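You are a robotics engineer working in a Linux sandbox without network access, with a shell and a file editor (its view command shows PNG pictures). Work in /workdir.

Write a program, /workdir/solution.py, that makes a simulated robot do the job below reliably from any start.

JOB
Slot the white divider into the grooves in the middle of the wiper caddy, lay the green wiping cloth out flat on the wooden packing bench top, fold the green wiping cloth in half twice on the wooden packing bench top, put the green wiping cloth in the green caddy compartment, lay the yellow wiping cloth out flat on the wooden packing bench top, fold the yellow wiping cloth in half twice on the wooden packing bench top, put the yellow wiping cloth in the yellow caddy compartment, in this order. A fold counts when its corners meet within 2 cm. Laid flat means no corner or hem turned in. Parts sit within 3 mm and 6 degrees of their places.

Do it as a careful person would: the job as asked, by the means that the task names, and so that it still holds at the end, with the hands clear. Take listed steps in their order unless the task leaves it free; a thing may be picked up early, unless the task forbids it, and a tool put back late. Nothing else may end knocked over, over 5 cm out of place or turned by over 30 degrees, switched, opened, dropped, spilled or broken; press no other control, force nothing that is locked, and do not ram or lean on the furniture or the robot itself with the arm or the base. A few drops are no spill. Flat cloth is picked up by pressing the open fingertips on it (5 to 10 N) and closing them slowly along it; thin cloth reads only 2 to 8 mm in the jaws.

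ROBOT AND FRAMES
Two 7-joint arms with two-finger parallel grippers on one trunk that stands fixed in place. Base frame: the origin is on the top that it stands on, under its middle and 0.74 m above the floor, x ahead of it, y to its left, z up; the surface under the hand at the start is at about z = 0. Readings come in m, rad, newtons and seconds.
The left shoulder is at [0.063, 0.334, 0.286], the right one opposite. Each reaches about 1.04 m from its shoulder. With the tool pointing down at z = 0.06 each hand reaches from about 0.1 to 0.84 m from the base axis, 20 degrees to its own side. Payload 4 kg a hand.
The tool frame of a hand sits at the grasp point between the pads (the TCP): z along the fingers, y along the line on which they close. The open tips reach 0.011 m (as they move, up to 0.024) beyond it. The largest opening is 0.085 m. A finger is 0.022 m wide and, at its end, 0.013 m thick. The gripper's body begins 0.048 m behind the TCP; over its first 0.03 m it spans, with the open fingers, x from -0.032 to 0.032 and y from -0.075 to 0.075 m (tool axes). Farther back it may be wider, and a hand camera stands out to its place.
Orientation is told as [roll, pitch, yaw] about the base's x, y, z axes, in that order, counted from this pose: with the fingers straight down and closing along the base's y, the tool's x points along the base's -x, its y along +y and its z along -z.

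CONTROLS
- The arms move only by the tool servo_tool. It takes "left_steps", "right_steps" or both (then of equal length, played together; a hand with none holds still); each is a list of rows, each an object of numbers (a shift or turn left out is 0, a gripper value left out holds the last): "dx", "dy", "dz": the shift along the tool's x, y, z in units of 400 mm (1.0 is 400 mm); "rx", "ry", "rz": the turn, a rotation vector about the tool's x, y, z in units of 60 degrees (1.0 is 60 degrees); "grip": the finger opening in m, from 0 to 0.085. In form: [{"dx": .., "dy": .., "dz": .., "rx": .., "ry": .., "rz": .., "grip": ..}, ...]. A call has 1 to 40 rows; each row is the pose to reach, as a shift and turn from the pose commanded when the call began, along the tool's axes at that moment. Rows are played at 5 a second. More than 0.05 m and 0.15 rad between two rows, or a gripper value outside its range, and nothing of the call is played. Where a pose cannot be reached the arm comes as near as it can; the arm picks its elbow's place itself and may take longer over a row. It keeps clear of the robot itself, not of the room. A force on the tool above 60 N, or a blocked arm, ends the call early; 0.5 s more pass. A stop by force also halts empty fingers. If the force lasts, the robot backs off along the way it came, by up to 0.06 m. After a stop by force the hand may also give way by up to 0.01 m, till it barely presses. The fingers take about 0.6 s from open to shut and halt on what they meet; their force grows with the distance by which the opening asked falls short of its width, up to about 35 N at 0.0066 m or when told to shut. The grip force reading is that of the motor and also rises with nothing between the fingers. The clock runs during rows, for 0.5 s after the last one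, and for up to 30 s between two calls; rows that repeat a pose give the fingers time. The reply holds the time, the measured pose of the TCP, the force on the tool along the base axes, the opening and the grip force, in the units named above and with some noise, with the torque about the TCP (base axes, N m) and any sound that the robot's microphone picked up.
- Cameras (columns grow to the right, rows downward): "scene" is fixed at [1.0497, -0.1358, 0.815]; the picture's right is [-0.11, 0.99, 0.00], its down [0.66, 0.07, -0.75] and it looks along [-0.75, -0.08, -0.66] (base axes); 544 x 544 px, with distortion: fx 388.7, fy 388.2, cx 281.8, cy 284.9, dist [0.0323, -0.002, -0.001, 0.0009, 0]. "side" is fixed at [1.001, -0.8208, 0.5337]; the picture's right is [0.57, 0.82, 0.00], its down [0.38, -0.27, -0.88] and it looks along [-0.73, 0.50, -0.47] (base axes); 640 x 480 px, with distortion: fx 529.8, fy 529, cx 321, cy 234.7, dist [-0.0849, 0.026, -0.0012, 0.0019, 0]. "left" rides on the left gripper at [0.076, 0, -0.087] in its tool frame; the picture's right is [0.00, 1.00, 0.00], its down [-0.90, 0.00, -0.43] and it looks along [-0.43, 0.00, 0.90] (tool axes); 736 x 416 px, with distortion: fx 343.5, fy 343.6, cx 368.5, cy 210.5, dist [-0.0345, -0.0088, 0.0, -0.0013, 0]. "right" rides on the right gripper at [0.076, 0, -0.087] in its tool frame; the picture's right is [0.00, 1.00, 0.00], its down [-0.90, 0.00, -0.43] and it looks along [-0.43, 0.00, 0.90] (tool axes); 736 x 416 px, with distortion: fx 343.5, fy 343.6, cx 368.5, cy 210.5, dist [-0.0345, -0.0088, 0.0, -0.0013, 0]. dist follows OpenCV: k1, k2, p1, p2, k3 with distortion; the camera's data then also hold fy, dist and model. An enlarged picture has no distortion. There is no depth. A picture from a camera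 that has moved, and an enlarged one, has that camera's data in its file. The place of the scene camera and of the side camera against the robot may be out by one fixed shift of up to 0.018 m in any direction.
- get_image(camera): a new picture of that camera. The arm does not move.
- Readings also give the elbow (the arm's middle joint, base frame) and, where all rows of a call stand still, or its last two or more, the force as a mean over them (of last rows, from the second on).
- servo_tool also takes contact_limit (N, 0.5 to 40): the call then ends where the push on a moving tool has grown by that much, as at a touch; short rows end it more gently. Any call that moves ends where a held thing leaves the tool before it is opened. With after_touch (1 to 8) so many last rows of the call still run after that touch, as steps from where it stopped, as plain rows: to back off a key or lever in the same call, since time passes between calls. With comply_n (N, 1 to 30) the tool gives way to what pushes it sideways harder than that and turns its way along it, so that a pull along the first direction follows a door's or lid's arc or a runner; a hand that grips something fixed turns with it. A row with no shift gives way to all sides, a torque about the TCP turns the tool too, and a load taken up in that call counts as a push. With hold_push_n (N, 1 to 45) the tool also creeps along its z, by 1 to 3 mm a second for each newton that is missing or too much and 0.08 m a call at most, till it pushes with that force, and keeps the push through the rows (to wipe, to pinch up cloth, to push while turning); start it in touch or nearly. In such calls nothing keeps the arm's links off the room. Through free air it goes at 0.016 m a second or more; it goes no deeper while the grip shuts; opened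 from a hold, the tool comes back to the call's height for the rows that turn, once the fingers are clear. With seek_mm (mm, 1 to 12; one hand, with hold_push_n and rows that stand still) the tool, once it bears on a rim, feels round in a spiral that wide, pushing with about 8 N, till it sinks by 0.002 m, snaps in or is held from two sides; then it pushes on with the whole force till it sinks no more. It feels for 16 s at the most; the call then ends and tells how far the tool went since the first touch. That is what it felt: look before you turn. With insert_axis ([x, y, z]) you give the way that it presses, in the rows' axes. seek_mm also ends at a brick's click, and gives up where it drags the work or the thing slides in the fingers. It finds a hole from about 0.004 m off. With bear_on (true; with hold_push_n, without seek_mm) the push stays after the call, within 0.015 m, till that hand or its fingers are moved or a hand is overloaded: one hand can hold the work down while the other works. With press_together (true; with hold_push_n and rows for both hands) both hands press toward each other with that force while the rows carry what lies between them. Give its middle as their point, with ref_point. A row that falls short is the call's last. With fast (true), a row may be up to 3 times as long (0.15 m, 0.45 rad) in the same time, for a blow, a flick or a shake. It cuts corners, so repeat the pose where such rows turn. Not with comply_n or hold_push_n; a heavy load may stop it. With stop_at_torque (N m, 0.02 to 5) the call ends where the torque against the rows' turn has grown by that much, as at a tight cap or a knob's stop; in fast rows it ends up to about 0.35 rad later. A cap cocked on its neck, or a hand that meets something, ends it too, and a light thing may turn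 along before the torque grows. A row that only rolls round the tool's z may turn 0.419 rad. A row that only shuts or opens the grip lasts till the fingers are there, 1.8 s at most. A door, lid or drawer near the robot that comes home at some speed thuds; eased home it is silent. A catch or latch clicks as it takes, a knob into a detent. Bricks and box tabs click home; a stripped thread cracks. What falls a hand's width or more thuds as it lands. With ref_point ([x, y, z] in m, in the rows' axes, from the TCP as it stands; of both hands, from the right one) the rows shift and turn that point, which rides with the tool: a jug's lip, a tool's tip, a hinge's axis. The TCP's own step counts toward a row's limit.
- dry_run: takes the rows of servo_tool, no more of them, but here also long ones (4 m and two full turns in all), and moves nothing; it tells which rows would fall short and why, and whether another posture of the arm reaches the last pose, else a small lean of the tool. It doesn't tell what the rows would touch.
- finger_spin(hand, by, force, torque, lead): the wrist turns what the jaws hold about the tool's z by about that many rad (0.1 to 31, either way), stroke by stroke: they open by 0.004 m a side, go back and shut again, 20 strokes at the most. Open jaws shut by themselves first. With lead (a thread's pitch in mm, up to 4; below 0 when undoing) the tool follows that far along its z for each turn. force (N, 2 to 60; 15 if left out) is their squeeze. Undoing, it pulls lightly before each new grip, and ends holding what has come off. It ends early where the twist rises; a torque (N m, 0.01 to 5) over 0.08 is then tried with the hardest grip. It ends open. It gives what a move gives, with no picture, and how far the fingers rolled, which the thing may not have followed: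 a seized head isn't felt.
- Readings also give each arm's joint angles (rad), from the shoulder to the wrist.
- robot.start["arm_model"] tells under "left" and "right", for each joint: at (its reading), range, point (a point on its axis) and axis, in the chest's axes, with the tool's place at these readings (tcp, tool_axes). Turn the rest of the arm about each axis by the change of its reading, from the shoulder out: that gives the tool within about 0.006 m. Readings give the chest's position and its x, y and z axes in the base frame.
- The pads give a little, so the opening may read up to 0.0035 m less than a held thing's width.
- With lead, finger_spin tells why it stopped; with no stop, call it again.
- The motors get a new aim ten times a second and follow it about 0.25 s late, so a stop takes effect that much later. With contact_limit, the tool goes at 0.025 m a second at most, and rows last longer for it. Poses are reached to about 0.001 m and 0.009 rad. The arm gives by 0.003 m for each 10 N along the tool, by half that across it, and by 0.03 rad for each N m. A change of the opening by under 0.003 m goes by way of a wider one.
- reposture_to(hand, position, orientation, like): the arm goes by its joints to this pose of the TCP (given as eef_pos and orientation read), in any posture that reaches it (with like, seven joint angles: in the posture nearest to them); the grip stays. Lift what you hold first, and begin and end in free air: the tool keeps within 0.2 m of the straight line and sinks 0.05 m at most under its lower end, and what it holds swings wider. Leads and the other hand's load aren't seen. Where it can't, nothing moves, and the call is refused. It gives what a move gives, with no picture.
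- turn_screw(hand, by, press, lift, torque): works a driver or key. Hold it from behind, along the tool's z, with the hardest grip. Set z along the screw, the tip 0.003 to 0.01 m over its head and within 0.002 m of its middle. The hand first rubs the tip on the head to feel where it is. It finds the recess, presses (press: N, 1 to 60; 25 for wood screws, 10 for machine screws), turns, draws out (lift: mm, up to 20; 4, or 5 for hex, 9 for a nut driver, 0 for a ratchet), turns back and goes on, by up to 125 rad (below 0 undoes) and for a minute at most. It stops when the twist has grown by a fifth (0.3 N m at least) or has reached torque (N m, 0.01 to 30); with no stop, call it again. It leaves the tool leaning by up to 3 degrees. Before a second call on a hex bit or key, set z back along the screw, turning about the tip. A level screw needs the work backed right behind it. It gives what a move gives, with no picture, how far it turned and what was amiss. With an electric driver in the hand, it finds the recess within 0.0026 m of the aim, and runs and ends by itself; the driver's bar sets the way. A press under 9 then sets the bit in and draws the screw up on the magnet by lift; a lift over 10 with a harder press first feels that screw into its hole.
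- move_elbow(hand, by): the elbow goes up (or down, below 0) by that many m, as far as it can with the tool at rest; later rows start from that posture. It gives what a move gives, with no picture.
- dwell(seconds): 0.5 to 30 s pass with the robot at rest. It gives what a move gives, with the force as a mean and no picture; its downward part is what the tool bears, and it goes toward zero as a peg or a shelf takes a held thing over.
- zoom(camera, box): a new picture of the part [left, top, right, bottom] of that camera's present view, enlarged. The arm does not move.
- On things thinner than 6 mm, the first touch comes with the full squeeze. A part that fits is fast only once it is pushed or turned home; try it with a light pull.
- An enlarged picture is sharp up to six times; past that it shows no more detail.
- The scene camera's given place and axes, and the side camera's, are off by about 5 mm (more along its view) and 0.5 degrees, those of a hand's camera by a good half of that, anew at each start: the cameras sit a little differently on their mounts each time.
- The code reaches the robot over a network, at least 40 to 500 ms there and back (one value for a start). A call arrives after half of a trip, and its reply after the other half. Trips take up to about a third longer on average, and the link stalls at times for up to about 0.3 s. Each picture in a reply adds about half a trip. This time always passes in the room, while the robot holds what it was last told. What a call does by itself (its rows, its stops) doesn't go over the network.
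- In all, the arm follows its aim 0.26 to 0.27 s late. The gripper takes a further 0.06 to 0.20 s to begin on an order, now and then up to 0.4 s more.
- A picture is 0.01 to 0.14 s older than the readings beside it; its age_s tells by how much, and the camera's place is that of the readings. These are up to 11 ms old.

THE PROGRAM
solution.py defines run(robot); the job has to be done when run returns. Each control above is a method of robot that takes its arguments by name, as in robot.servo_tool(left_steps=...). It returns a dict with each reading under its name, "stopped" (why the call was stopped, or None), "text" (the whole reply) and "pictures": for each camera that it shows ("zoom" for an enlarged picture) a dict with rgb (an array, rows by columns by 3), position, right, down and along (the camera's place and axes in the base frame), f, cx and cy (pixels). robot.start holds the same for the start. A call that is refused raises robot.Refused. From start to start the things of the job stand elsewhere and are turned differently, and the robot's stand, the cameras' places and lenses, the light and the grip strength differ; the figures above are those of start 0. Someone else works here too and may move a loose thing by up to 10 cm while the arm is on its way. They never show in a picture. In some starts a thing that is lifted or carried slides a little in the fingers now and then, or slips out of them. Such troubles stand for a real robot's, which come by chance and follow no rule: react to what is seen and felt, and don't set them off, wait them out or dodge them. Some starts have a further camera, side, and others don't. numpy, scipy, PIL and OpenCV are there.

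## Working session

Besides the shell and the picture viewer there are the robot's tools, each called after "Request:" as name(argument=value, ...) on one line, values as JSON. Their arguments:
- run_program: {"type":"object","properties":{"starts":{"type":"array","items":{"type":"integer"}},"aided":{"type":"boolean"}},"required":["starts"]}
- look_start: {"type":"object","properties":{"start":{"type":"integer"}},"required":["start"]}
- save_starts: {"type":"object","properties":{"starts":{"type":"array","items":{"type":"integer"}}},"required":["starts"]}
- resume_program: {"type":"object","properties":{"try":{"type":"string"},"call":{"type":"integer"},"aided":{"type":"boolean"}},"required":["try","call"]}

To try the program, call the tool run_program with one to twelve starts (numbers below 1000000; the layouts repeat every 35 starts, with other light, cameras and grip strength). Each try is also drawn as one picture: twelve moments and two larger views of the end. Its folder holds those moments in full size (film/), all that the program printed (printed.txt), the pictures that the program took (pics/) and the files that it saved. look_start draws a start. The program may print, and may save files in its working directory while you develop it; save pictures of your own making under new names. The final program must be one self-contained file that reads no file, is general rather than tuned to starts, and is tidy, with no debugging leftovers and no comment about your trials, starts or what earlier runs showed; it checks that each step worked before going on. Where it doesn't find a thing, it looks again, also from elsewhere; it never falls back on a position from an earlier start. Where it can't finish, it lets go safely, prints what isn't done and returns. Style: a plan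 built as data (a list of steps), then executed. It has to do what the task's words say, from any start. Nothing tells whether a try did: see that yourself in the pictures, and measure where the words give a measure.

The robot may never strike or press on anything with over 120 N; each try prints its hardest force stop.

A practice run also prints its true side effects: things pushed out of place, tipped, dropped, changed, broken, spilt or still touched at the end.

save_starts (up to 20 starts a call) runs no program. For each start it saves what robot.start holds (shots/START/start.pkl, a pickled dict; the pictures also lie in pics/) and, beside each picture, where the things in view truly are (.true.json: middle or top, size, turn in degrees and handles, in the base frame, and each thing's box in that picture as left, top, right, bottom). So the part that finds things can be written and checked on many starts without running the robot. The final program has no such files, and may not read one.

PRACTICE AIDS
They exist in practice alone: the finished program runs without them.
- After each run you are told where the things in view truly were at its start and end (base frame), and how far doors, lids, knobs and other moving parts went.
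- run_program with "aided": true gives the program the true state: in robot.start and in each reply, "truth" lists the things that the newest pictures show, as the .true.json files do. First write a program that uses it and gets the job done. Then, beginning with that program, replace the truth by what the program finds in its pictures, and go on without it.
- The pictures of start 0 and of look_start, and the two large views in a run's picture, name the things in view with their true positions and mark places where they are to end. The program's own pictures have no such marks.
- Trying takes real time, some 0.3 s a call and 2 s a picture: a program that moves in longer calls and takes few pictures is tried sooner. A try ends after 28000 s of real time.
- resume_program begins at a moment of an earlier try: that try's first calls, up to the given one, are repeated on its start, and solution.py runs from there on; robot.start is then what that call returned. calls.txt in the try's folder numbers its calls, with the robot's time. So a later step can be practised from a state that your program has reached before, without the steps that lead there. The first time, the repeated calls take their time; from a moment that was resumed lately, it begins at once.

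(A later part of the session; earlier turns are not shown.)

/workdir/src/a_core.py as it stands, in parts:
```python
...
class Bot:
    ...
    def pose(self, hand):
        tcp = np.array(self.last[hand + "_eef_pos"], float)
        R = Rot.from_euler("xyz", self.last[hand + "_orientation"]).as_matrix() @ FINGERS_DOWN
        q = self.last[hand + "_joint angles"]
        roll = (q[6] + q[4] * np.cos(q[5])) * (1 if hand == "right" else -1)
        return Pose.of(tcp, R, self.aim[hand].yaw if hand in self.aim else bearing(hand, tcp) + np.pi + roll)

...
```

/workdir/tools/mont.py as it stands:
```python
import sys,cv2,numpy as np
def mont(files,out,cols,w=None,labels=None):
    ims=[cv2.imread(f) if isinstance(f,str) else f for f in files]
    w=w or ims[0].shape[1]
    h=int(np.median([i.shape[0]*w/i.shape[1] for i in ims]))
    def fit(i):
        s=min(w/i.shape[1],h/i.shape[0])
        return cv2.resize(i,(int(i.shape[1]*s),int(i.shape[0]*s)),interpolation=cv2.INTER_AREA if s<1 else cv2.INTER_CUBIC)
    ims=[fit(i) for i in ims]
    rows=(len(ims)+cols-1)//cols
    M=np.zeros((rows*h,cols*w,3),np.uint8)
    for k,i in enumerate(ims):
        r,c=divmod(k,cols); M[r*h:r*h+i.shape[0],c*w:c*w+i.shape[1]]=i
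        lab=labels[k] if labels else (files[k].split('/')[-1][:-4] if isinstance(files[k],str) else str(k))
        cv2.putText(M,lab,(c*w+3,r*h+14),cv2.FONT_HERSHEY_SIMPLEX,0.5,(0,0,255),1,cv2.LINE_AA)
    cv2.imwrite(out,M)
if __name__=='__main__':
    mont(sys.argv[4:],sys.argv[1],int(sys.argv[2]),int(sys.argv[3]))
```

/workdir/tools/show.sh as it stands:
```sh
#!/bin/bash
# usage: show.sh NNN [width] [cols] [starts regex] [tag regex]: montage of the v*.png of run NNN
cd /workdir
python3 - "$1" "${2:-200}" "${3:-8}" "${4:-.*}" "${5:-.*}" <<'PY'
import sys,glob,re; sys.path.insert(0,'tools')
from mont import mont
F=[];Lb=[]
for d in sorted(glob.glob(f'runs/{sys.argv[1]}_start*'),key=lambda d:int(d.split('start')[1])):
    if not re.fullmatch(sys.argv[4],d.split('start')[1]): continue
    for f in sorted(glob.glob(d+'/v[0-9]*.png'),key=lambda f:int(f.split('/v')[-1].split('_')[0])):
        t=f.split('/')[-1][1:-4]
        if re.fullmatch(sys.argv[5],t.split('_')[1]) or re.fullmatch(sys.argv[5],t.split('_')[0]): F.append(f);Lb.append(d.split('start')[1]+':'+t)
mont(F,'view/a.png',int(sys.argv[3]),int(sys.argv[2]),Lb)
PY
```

```bash
cd /workdir; cat > tools/log.sh <<'E'
#!/bin/bash
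# log.sh NNN [starts...]
cd /workdir; N=$1; shift
S="$@"; [ -z "$S" ] && S=$(ls -d runs/${N}_start* | sed 's/.*start//' | sort -n)
for s in $S; do echo == $s; grep -v -E "${SKIP:-STEP find|notflat}" runs/${N}_start$s/log.txt | sed -e 's/np.float64//g; s/, /,/g; s/; the commanded pose.*//; s/stopped in row/row/' | cut -c1-${W:-230}; done
E
chmod +x tools/log.sh; tools/log.sh 024; tools/show.sh 024 200 8
```

```text
== 1
[27] settle left [-0.4,0.4,-0.5,1.4,0.2,1.4,-0.1] [-0.1,0.3,0.0,1.4,0.0,1.4,-0.1] [-0.1,0.3,-0.0,1.4,0.0,1.4,0.1]
[30] settle right [1.1,0.0,0.7,1.9,-0.3,1.1,1.3] [0.4,0.0,0.0,1.9,0.0,1.2,1.2] [0.3,0.0,-0.1,1.9,-0.2,1.1,1.3]
[30] caddy [0.345,-0.085] 0.001 edge 0.57 [0.39,0.19] 0.996 bias {'left': [-0.001,-0.001,-0.0],'right': [0.002,0.0,0.0]}
[30] STEP lay the green cloth out flat
[37] settle right [-0.5,0.2,0.5,1.4,-0.3,1.4,1.0] [-0.9,0.2,0.0,1.4,0.0,1.6,1.0] [-1.0,0.2,-0.1,1.4,-0.2,1.4,0.9]
[37] look 1 g area 0.461 at [0.438,-0.628] flaws [1.1,2.7,5.4,16.7] hems [7.6] box [0.218,0.189] misfit [0.053,0.065] relief 0.78
[37] PICK flaw 2.222 spot [0.441,-0.546] u [-0.694,0.72]
[52] pinch [('r',[0.442,-0.547,0.002],[-0.0,-0.0],0.0028)]
[59]   !left p=[0.445,-0.104,0.236] miss=0.023 0.27 f=[-0.6,1.0,0.5] gap=0.0851 q=[-0.35,1.08,-1.09,1.79,-0.74,0.55,2.1] None
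[59] TROUBLE an arm fell short of its pose
[64]   !right p=[0.454,0.049,0.334] miss=0.358 0.04 f=[-13.6,-26.6,30.0] gap=0.0025 q=[0.67,0.57,-0.22,0.94,0.13,1.62,-1.86] None
[65]   !left p=[0.465,-0.085,0.241] miss=0.028 0.16 f=[14.0,27.4,-30.9] gap=0.0851 q=[-0.43,1.24,-1.13,1.75,-0.72,0.62,2.25] None
[68]   !right p=[0.452,0.047,0.348] miss=0.015 0.01 f=[-1.5,-2.5,7.6] gap=0.0518 q=[0.67,0.55,-0.22,0.92,0.13,1.64,-1.85] None
[70]   !left p=[0.441,-0.022,0.25] miss=0.390 1.68 f=[-1.9,0.9,0.7] gap=0.0851 q=[-0.36,0.76,-0.84,1.74,-0.68,0.89,1.54] row 5 (right hand): the arm was blocked
[70]   !right p=[0.483,0.051,0.374] miss=0.389 0.84 f=[-2.0,0.4,4.8] gap=0.0858 q=[0.55,0.33,-0.27,1.25,0.12,1.18,-1.58] row 5 (right hand): the arm was blocked
[70] FAILED row 5 (right hand): the arm was blocked
[72] settle left [-0.4,0.8,-0.8,1.7,-0.7,0.9,1.5] [0.2,0.6,0.0,1.7,0.0,0.8,1.1] [-0.3,0.7,-0.7,1.7,-0.8,1.0,1.6]
== 2
[29] settle left [-0.4,0.4,-0.5,1.4,0.2,1.4,-0.1] [-0.1,0.3,0.0,1.4,0.0,1.4,-0.1] [-0.1,0.3,-0.0,1.4,0.0,1.4,0.1]
[29] caddy [0.345,-0.085] 0.001 edge 0.567 [0.387,0.19] 0.97 bias {'left': [-0.004,0.001,0.0],'right': [-0.001,0.002,0.0]}
[29] STEP lay the green cloth out flat
[36] settle right [-0.6,0.4,0.6,1.1,-0.5,1.6,1.2] [-1.0,0.4,0.0,1.1,0.0,1.6,1.2] [-1.0,0.4,0.0,1.1,-0.2,1.5,1.0]
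[36] look 1 g area 0.290 at [0.439,-0.721] flaws [2.1,5.1,7.2,10.4] hems [14.9] box [0.196,0.134] misfit [0.05,0.033] relief 0.81
[36] PICK flaw 5.069 spot [0.521,-0.707] u [-0.995,-0.1]
[53] pinch [('r',[0.522,-0.71,0.004],[0.0,-0.0],0.0081)]
[60]   !left p=[0.443,-0.078,0.256] miss=0.056 0.67 f=[-1.0,0.5,0.4] gap=0.0854 q=[-0.16,0.64,-0.82,1.68,-0.53,0.76,1.62] None
[60] TROUBLE an arm fell short of its pose
[65]   !right p=[0.455,-0.033,0.349] miss=0.410 0.09 f=[-0.8,-0.8,1.4] gap=0.0035 q=[0.6,0.46,-0.16,1.06,0.15,1.64,-1.8] row 15 (right hand): the arm was blocked (hand on the other arm)
[66]   !left p=[0.45,-0.063,0.245] miss=0.020 0.21 f=[0.5,2.7,-0.6] gap=0.0854 q=[-0.33,0.78,-0.94,1.8,-0.69,0.65,1.79] None
[76] look 2 g area 0.269 at [0.469,-0.075] flaws [5.0,7.0,7.2,10.7] hems [] box [0.144,0.172] misfit [0.05,0.034] relief 0.98
[76] PICK flaw 30.0 spot [0.469,-0.075] u [1.0,0.0]
[89] pinch [('r',[0.47,-0.074,0.01],[-0.0,0.0],0.0061)]
[95]   !right p=[0.41,-0.309,0.511] miss=0.013 0.07 f=[-0.1,0.5,-4.2] gap=0.0048 q=[0.08,0.17,0.03,0.92,0.0,2.05,-1.0] None
[97]   !left p=[0.44,-0.114,0.227] miss=0.011 0.14 f=[-0.9,-0.2,0.7] gap=0.0854 q=[-0.4,1.35,-1.27,1.81,-0.49,0.42,2.02] None
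[105] TROUBLE no tip hangs down from the cloth
[111]   !right p=[0.467,0.133,0.278] miss=0.290 0.05 f=[3.2,-15.5,7.0] gap=0.0051 q=[0.75,0.78,-0.31,0.75,0.24,1.6,0.14] None
[114] settle left [-0.4,1.6,-1.3,1.8,-0.5,0.4,2.2] [0.3,1.0,0.0,1.8,0.0,0.3,1.8] [-0.4,1.5,-1.1,1.8,-0.9,0.6,2.6]
[119]   !left p=[0.438,-0.055,0.229] miss=0.425 1.87 f=[-0.2,-4.0,-2.3] gap=0.0852 q=[-0.42,1.01,-0.94,1.86,-0.9,0.72,2.03] row 5 (right hand): the arm was blocked (hand on the other arm)
[119]   !right p=[0.482,0.146,0.319] miss=0.484 0.99 f=[-1.1,3.1,1.7] gap=0.0856 q=[0.68,0.56,-0.32,1.07,0.21,1.21,0.02] row 5 (right hand): the arm was blocked (hand on the other arm)
[119] FAILED row 5 (right hand): the arm was blocked (hand on the other arm)
[121] settle left [-0.4,1.0,-0.9,1.9,-0.9,0.7,2.0] [0.2,0.8,0.0,1.9,0.0,0.5,1.3] [-0.4,1.0,-0.9,1.8,-0.9,0.7,2.0]
== 3
[32] settle left [-2.5,-0.5,-1.9,1.4,-0.5,1.5,0.6] [-0.1,0.3,0.0,1.4,0.0,1.4,0.6] [0.2,0.3,0.4,1.4,-0.1,1.4,0.2]
[32] caddy [0.345,-0.085] 0.001 edge 0.566 [0.386,0.19] 0.971 bias {'left': [-0.005,-0.004,-0.001],'right': [0.0,0.003,0.001]}
[32] STEP lay the green cloth out flat
[40] settle right [-0.1,0.2,1.0,1.5,-0.3,1.4,1.0] [-0.8,0.1,0.0,1.5,0.0,1.5,1.0] [-0.9,0.1,-0.1,1.4,-0.2,1.4,0.8]
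[40] look 1 g area 0.370 at [0.439,-0.605] flaws [3.0,3.7,7.5,7.5] hems [11.4] box [0.212,0.162] misfit [0.06,0.062] relief 0.90
[40] PICK flaw 3.66 spot [0.474,-0.569] u [-0.247,0.969]
[54] pinch [('r',[0.476,-0.571,0.003],[-0.0,-0.0],0.0051)]
[60]   !left p=[0.442,-0.078,0.256] miss=0.056 0.67 f=[0.0,0.4,-1.0] gap=0.0852 q=[0.11,0.53,-0.36,1.7,-0.88,0.93,1.88] None
[60] TROUBLE an arm fell short of its pose
[65]   !right p=[0.456,-0.019,0.35] miss=0.404 0.11 f=[0.2,-1.2,0.4] gap=0.002 q=[0.61,0.45,-0.19,1.07,0.17,1.61,-1.85] row 15 (right hand): the arm was blocked (hand on the other arm)
[66]   !left p=[0.452,-0.047,0.233] miss=0.040 0.18 f=[0.4,4.3,0.7] gap=0.0852 q=[-0.07,0.61,-0.44,1.81,-1.02,0.9,2.04] None
[74] look 2 g area 0.294 at [0.458,-0.032] flaws [3.6,3.7,7.2,9.7] hems [18.4] box [0.164,0.18] misfit [0.046,0.054] relief 0.85
[74] PICK flaw 7.482 spot [0.427,0.038] u [-0.988,0.157]
[89] pinch [('r',[0.428,0.048,0.004],[0.013,0.079],0.0044)]
[96]   !left p=[0.44,-0.09,0.25] miss=0.043 0.54 f=[0.5,0.3,0.2] gap=0.0852 q=[-0.06,0.63,-0.58,1.75,-0.93,0.83,2.01] None
[96] TROUBLE an arm fell short of its pose
[101]   !right p=[0.472,-0.019,0.351] miss=0.410 0.16 f=[0.9,0.2,1.0] gap=0.0032 q=[0.64,0.49,-0.18,1.02,0.24,1.63,-1.85] row 16 (right hand): the arm was blocked (hand on the other arm)
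[102]   !left p=[0.472,-0.061,0.227] miss=0.049 0.20 f=[0.4,2.3,-0.8] gap=0.0852 q=[-0.23,0.76,-0.67,1.83,-1.07,0.75,2.16] None
[114] settle right [-0.0,-0.1,1.0,1.3,-0.1,1.7,0.9] [-1.0,-0.0,0.0,1.3,0.0,1.8,1.0] [-0.6,-0.0,0.4,1.3,-0.2,1.7,1.0]
[120] settle right [-0.5,-0.4,-0.7,1.4,-0.2,1.7,-0.2] [0.8,-0.2,0.0,1.4,0.0,1.9,-0.2] [0.5,-0.2,-0.2,1.5,0.1,1.7,-0.7]
[124] look 3 g area 0.251 at [0.454,0.139] flaws [4.6,5.6,9.0,12.9] hems [12.5] box [0.208,0.104] misfit [0.031,0.045] relief 1.08
[124] PICK flaw 5.094 spot [0.482,0.088] u [0.983,-0.185]
[132]   !right p=[0.489,0.009,0.133] miss=0.150 0.23 f=[1.1,-0.1,0.1] gap=0.0504 q=[0.1,1.14,-1.43,1.34,1.12,1.54,-0.25] None
[132] TROUBLE an arm fell short of its pose
[133]   !right p=[0.489,0.009,0.133] miss=0.017 0.00 f=[-0.3,0.1,0.6] gap=0.0504 q=[0.1,1.13,-1.43,1.34,1.12,1.54,-0.25] None
[136] settle right [0.1,1.1,-1.4,1.3,1.1,1.5,-0.3] [0.7,0.7,0.0,1.3,0.0,1.1,-0.2] [0.3,0.8,-0.8,1.3,0.6,1.2,0.1]
[137]   !left p=[0.454,0.088,0.425] miss=0.051 0.01 f=[-0.2,0.2,0.2] gap=0.0852 q=[0.82,0.52,0.32,0.74,0.06,2.02,-2.07] None
[137]   !right p=[0.489,-0.0,0.137] miss=0.414 1.12 f=[-0.2,-0.7,-1.0] gap=0.0852 q=[0.26,0.8,-0.76,1.36,0.56,1.19,0.06] None
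[137] FAILED an arm fell short of its pose
[139]   !right p=[0.489,-0.0,0.137] miss=0.013 0.00 f=[-0.2,-0.1,0.2] gap=0.0852 q=[0.26,0.8,-0.76,1.36,0.56,1.19,0.06] None
[140] settle right [0.3,0.8,-0.8,1.4,0.6,1.2,0.1] [0.7,0.7,0.0,1.4,0.0,1.1,0.3] [0.4,0.7,-0.5,1.4,0.4,1.1,0.2]
== 8
[29] settle right [0.7,0.9,-1.0,0.8,0.7,1.5,0.1] [1.1,0.7,0.0,0.8,0.0,1.6,0.2] [1.0,0.7,-0.1,0.9,-0.0,1.3,0.5]
[29] caddy [0.344,0.316] -0.005 edge 0.564 [0.384,0.04] 0.967 bias {'left': [0.0,-0.0,-0.0],'right': [-0.0,0.0,0.0]}
[29] STEP lay the green cloth out flat
[33] look 1 g area 0.441 at [0.378,-0.314] flaws [0.9,5.9,7.3,10.9] hems [6.7] box [0.216,0.186] misfit [0.055,0.067] relief 0.85
[33] RELAY cost 6.417 span 0.205 turn -0.123 way -1.0 [0.013,0.028,0.042]
[52] pinch [('l',[0.319,-0.231,0.002],[0.0,0.0],0.0026),('r',[0.335,-0.387,0.002],[-0.0,0.0],0.0042)]
[74] settle left [-0.9,0.7,-0.6,1.0,0.4,1.6,0.4] [-0.7,0.6,0.0,1.0,0.0,1.6,0.4] [-0.7,0.6,-0.2,1.0,0.1,1.6,0.6]
[74] look 3 g area 0.923 at [0.355,0.014] flaws [1.1,1.5,2.2,14.0] hems [1.9] box [0.271,0.266] misfit [0.039,0.056] relief 0.23
[74] RELAY cost 2.21 span 0.27 turn -0.011 way 1.0 [0.013,0.028,0.042]
[86] pinch [('l',[0.451,0.129,0.002],[0.0,-0.0],0.0019),('r',[0.454,-0.112,0.002],[-0.0,-0.0],0.0024)]
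[102] look 5 g area 0.918 at [0.409,0.035] flaws [1.4,1.4,4.7,5.1] hems [3.7] box [0.263,0.27] misfit [0.034,0.028] relief 0.32
[102] RELAY cost 3.448 span 0.237 turn -0.036 way -1.0 [0.013,0.028,0.042]
[118] pinch [('l',[0.307,0.162,0.002],[-0.0,0.0],0.0022),('r',[0.314,-0.049,0.002],[-0.0,0.0],0.0069)]
[135] look 7 g area 1.007 at [0.347,0.02] flaws [1.3,1.5,2.2,5.5] hems [2.2] box [0.274,0.272] misfit [0.02,0.029] relief 0.12
[135] RELAY cost 2.499 span 0.272 turn 0.047 way 1.0 [0.013,0.028,0.042]
[151] pinch [('l',[0.458,0.137,0.002],[-0.0,-0.0],0.0022),('r',[0.448,-0.109,0.002],[-0.0,-0.0],0.0055)]
[166] look 9 g area 0.883 at [0.407,0.041] flaws [1.3,1.6,1.9,5.1] hems [2.1] box [0.237,0.274] misfit [0.018,0.026] relief 0.08
[166] RELAY cost 2.436 span 0.271 turn -0.008 way 1.0 [0.013,0.028,0.042]
[183] pinch [('l',[0.497,0.158,0.002],[0.0,-0.0],0.0066),('r',[0.499,-0.084,0.003],[-0.0,-0.0],0.0022)]
[199] look 11 g area 0.760 at [0.424,0.049] flaws [1.2,2.1,5.2,5.9] hems [4.3] box [0.206,0.274] misfit [0.018,0.025] relief 0.17
[199] RELAY cost 4.246 span 0.231 turn 0.048 way -1.0 [0.013,0.028,0.042]
[215] pinch [('l',[0.355,0.176,0.002],[0.0,0.0],0.0025),('r',[0.346,-0.027,0.002],[0.0,0.0],0.0065)]
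[217]   !left p=[0.354,0.177,0.049] miss=0.235 0.05 f=[-0.2,0.1,-0.4] gap=0.0025 q=[0.82,0.49,0.46,2.21,-0.43,0.53,-1.48] row 4 (right hand): the held thing left the tool
[217]   !right p=[0.346,-0.024,0.05] miss=0.236 0.05 f=[0.5,-0.6,2.3] gap=0.0 q=[0.7,0.59,-0.17,1.92,0.16,0.63,0.56] row 4 (right hand): the held thing left the tool
[217] TROUBLE row 4 (right hand): the held thing left the tool
[221]   !left p=[0.418,0.041,0.173] miss=0.171 0.00 f=[6.1,4.8,4.2] gap=0.0025 q=[1.03,0.49,0.54,1.64,-0.28,1.09,-1.88] None
[225] settle left [1.0,0.5,0.5,1.7,-0.3,1.1,-1.9] [0.7,0.5,0.0,1.7,0.0,1.0,-2.0] [0.7,0.5,0.0,1.6,-0.0,1.0,-2.1]
[228]   !right p=[0.339,-0.034,0.121] miss=0.031 0.05 f=[-5.7,-7.0,-25.6] gap=0.0494 q=[0.96,0.46,0.2,1.85,-0.1,0.89,0.82] None
[228] FAILED the green cloth would not lie flat
[229]   !left p=[0.424,0.044,0.183] miss=0.016 0.04 f=[5.2,6.7,23.5] gap=0.0497 q=[0.65,0.45,0.03,1.61,-0.07,1.08,-2.04] None
[230]   !right p=[0.338,-0.034,0.122] miss=0.028 0.00 f=[-5.3,-6.0,-23.0] gap=0.0494 q=[0.96,0.45,0.2,1.85,-0.1,0.88,0.82] None
```

View /workdir/view/a.png

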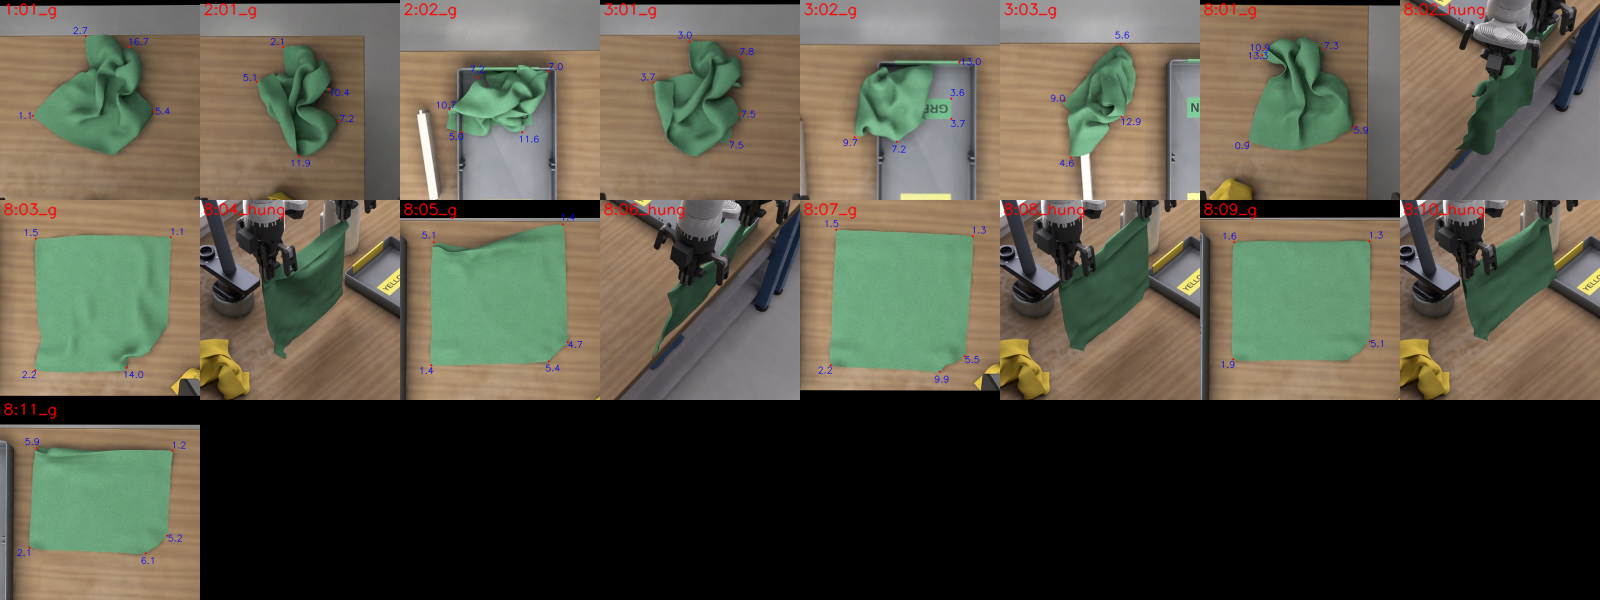

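```bash
cd /workdir; wc -l src/*; cat src/a_core.py
```

```text
  254 src/a_core.py
  313 src/b_vision.py
  425 src/c_job.py
   36 src/d_plan.py
   46 src/z_dev.py
 1074 total
"""Slots the divider into the wiper caddy, then lays out, folds and stows the green and the yellow cloth."""
from contextlib import suppress

import cv2
import numpy as np
from scipy import ndimage
from scipy.spatial.transform import Rotation as Rot

HANDS = ("left", "right")
SHOULDER = {"left": np.array([0.06, 0.33, 0.286]), "right": np.array([0.06, -0.33, 0.286])}
FINGERS_DOWN = np.diag([-1.0, 1.0, -1.0])
UP = np.array([0.0, 0.0, 1.0])
TIP = 0.024                                    # shut fingertips beyond the TCP
WRIST = 0.31 + TIP                             # wrist joint behind the fingertips
UPPER_ARM, FOREARM = 0.421, 0.314
CAMERA = np.array([0.076, 0.0, -0.087 - TIP])  # hand camera from the fingertips, tool axes
WIDE = 0.085
EMPTY = 0.0007                                 # shut jaws that read less hold nothing

CADDY = np.array([0.372, 0.186])
RIM = 0.04
DIVIDER = np.array([0.178, 0.016, 0.036])
SIDE = 0.27                                    # of a cloth
ROUNDS = 14                                    # of unfolding, at most
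WOOD = np.array([-0.19, 0.25])                 # chroma of the bench top


class Trouble(Exception):
    """A step did not work out."""


# ---------------------------------------------------------------- geometry

def unit(v):
    return np.asarray(v, float) / max(np.linalg.norm(v), 1e-12)


def distance(a, b):
    return float(np.linalg.norm(np.asarray(a) - b))


def heading(v):
    return float(np.arctan2(v[1], v[0]))


def along(angle):
    return np.array([np.cos(angle), np.sin(angle)])


def at(xy, z=0.0):
    return np.array([xy[0], xy[1], z], float)


def wrap(angle, period=2 * np.pi):
    return (angle + period / 2) % period - period / 2


def cross(a, b):
    return a[..., 0] * b[..., 1] - a[..., 1] * b[..., 0]


def turned(angle):
    return Rot.from_rotvec([0, 0, angle]).as_matrix()


def bearing(hand, p):
    return heading(np.asarray(p)[:2] - SHOULDER[hand][:2])


class Pose:
    """The place of the shut fingertips. They point down, are turned by yaw, then lean toward `lean` by its length."""

    def __init__(self, p, yaw, lean=(0.0, 0.0)):
        self.p, self.yaw, self.lean = np.array(p, float), float(yaw), np.array(lean, float)
        self.R = Rot.from_rotvec([self.lean[1], -self.lean[0], 0]).as_matrix() @ turned(self.yaw) @ FINGERS_DOWN
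        self.tcp = self.p - TIP * self.R[:, 2]

    @staticmethod
    def of(tcp, R, near):
        lean = unit(R[:2, 2]) * np.arccos(np.clip(-R[2, 2], -1, 1))
        upright = Rot.from_rotvec([-lean[1], lean[0], 0]).as_matrix() @ R @ FINGERS_DOWN
        return Pose(tcp + TIP * R[:, 2], near + wrap(heading(upright[:, 0]) - near), lean)

    def to(self, p):
        return Pose(p, self.yaw, self.lean)

    def by(self, shift):
        return self.to(self.p + shift)

    def mix(self, other, s):
        return Pose(*(a + s * (b - a) for a, b in ((self.p, other.p), (self.yaw, other.yaw), (self.lean, other.lean))))

    def angle_to(self, other):
        return float(Rot.from_matrix(self.R.T @ other.R).magnitude())


def stretch(hand, pose):
    """How far the wrist is from the shoulder."""
    return distance(pose.p - WRIST * pose.R[:, 2], SHOULDER[hand])


def within_reach(hand, pose):
    """The pose, leaned out or in just so far that the wrist is in the arm's range."""
    out = along(bearing(hand, pose.p))
    for extra in sorted(np.arange(-1.2, 1.2, 0.02), key=abs):
        trial = Pose(pose.p, pose.yaw, pose.lean + extra * out)
        if 0.265 < stretch(hand, trial) < 0.71:
            return trial
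    return pose


def jaw_yaw(hand, p, closing, near=None):
    """Of the two yaws that close the jaws along that heading, the one that suits the wrist."""
    near = bearing(hand, p) + np.pi if near is None else near
    return near + wrap(closing + np.pi / 2 - near, np.pi)


def shortfall(opening):
    """How far open fingertips stay behind shut ones."""
    return float(np.interp(opening, [0, 0.03, 0.05, 0.07, 0.085], [0, 0.0005, 0.003, 0.0075, 0.013]))


def overhead(hand, xy, height, facing):
    """The pose that has the hand's camera at that height over xy, the top of its picture toward `facing`."""
    pose = Pose(at(xy, height), facing + np.pi, along(facing) * 0.24)
    return within_reach(hand, pose.by(-pose.R @ CAMERA))


def hand_outline(pose, opening):
    """The outermost points of fingers, gripper body and camera."""
    sizes = ((0.011, opening / 2 + 0.013, 0), (0.018, opening / 2 + 0.025, -0.04), (0.032, 0.075, -0.072))
    points = [(a * x, b * y, z) for x, y, z in sizes for a in (1, -1) for b in (1, -1)]
    points += [CAMERA + (0.02, b * 0.03, 0.015) for b in (1, -1)]
    return pose.p + np.array(points) @ pose.R.T


# ---------------------------------------------------------------- the robot

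class Bot:
    """Moves the hands by poses in the base frame and takes corrected pictures."""

    def __init__(self, robot):
        self.robot, self.last = robot, robot.start
        self.aim, self.gains, self.bias = {}, {}, {}
        self.shut = set()
        for hand in HANDS:
            self.aim[hand] = self.pose(hand)

    def pose(self, hand):
        tcp = np.array(self.last[hand + "_eef_pos"], float)
        R = Rot.from_euler("xyz", self.last[hand + "_orientation"]).as_matrix() @ FINGERS_DOWN
        q = self.last[hand + "_joint angles"]
        roll = (q[6] + q[4] * np.cos(q[5])) * (1 if hand == "right" else -1)
        return Pose.of(tcp, R, self.aim[hand].yaw if hand in self.aim else bearing(hand, tcp) + np.pi + roll)

    def gap(self, hand):
        return self.last[hand + "_finger_gap"]

    def holds(self, *hands):
        return all(hand in self.shut and self.gap(hand) > EMPTY for hand in hands)

    def rows(self, hand, path):
        start, rows = self.aim[hand], []
        for pose, opening in path:
            shift = start.R.T @ (pose.tcp - start.tcp) / 0.4
            turn = Rot.from_matrix(start.R.T @ pose.R).as_rotvec() / np.radians(60)
            rows.append(dict(zip(("dx", "dy", "dz", "rx", "ry", "rz"), map(float, (*shift, *turn)))))
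            if opening is not None:
                rows[-1]["grip"] = float(np.clip(opening, 0, WIDE))
        return rows

    def play(self, paths, **options):
        """Plays lists of (pose, opening), one for each hand. Tells whether a touch that was asked for ended them."""
        first, count = 0, len(next(iter(paths.values())))
        while first < count:
            end = first + 1
            while end < min(count, first + 40) and all(self.aim[h].angle_to(paths[h][end][0]) < 2.9 for h in paths):
                end += 1
            steps = {h + "_steps": self.rows(h, paths[h][first:end]) for h in paths}
            self.last = self.robot.servo_tool(**steps, **options)
            stopped, short = self.last["stopped"], False
            for hand in paths:
                (goal, opening), got = paths[hand][end - 1], self.pose(hand)
                miss, twist = distance(got.p, goal.p), got.angle_to(goal)
                on_track = not stopped and "hold_push_n" not in options and miss < 0.006 and twist < 0.04
                self.aim[hand] = goal if on_track else got
                short |= not options and (miss > 0.025 or twist > 0.2)
                if opening is not None:
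                    (self.shut.discard if opening else self.shut.add)(hand)
                if (stopped and "contact_limit" not in options) or (not options and (miss > 0.012 or twist > 0.08)):  # dev
                    note(self, f"  !{hand} p={r3(got.p)} miss={miss:.3f} {twist:.2f} f={self.last[hand + '_ft_force']} gap={self.gap(hand)} q={np.round(self.last[hand + '_joint angles'], 2).tolist()} {stopped}")  # dev
            if stopped and "contact_limit" in options and "left the tool" not in stopped:
                return True
            if stopped or short:
                raise Trouble(stopped or "an arm fell short of its pose")
            first = end
        return False

    def move(self, *legs, step=0.044, hold=0, **options):
        """Goes straight from leg to leg. A leg maps hands to a pose, or to a pose and an opening."""
        now = {h: self.aim[h] for h in HANDS if any(h in leg for leg in legs)}
        paths = {h: [] for h in now}
        for leg in legs:
            goals = {h: leg.get(h, now[h]) for h in now}
            goals = {h: g if isinstance(g, tuple) else (g, None) for h, g in goals.items()}
            n = 1
            for h, (goal, _) in goals.items():
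                turn = np.hypot(goal.yaw - now[h].yaw, distance(goal.lean, now[h].lean))
                n = max(n, int(np.ceil(max(distance(goal.p, now[h].p) / step, turn / 0.14))))
            while any(now[h].mix(g, k / n).angle_to(now[h].mix(g, (k + 1) / n)) > 0.145
                      for h, (g, _) in goals.items() for k in range(n)):
                n += 1
            for h, (goal, opening) in goals.items():
                paths[h] += [(now[h].mix(goal, (k + 1) / n), opening) for k in range(n)]
                now[h] = goal
        return self.play({h: path + path[-1:] * hold for h, path in paths.items()}, **options)

    def grip(self, opening, *hands):
        self.move({h: (self.aim[h], opening) for h in hands})

    def rise(self, height, *hands):
        self.move({h: within_reach(h, self.aim[h].by(UP * max(height - self.aim[h].p[2], 0))) for h in hands})

    def settle(self, hand):
        """Brings an elbow that has wandered sideways back over its arm."""
        q, pose = np.array(self.last[hand + "_joint angles"]), self.pose(hand)
        if abs(q[2]) < 0.5:
            return
        wrist = pose.p - WRIST * pose.R[:, 2] - SHOULDER[hand]
        span = np.linalg.norm(wrist)
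        lift = np.arccos(wrist[2] / span) - np.arccos(np.clip((UPPER_ARM ** 2 + span ** 2 - FOREARM ** 2) / (2 * UPPER_ARM * span), -1, 1))
        swing = heading(wrist) * (1 if hand == "right" else -1)
        like = [swing, lift, 0, q[3], 0, np.pi - lift - q[3], q[6] + q[4] * np.cos(q[5])]
        try:
            self.last = self.robot.reposture_to(hand=hand, position=self.last[hand + "_eef_pos"],
                                                orientation=self.last[hand + "_orientation"], like=list(map(float, like)))
            self.aim[hand] = self.pose(hand)
        except self.robot.Refused:
            self.last = self.robot.move_elbow(hand=hand, by=0.2)
        note(self, "settle", hand, np.round(q, 1).tolist(), np.round(like, 1).tolist(), np.round(self.last[hand + "_joint angles"], 1).tolist())  # dev

    def picture(self, camera, box=None):
        if box is None:
            pic = self.robot.get_image(camera=camera)["pictures"][camera]
        else:
            pic = self.robot.zoom(camera=camera, box=box)["pictures"]["zoom"]
        return {**pic, "rgb": (pic["rgb"] * self.gains.get(camera, 1)).astype(np.uint8),
                "position": pic["position"] - self.bias.get(camera, np.zeros(3)) @ camera_axes(pic)}

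    def calibrate(self, camera, pic, error):
        """Takes up a level error in what that picture showed."""
        self.bias[camera] = self.bias.get(camera, 0) + camera_axes(pic) @ at(error)
```

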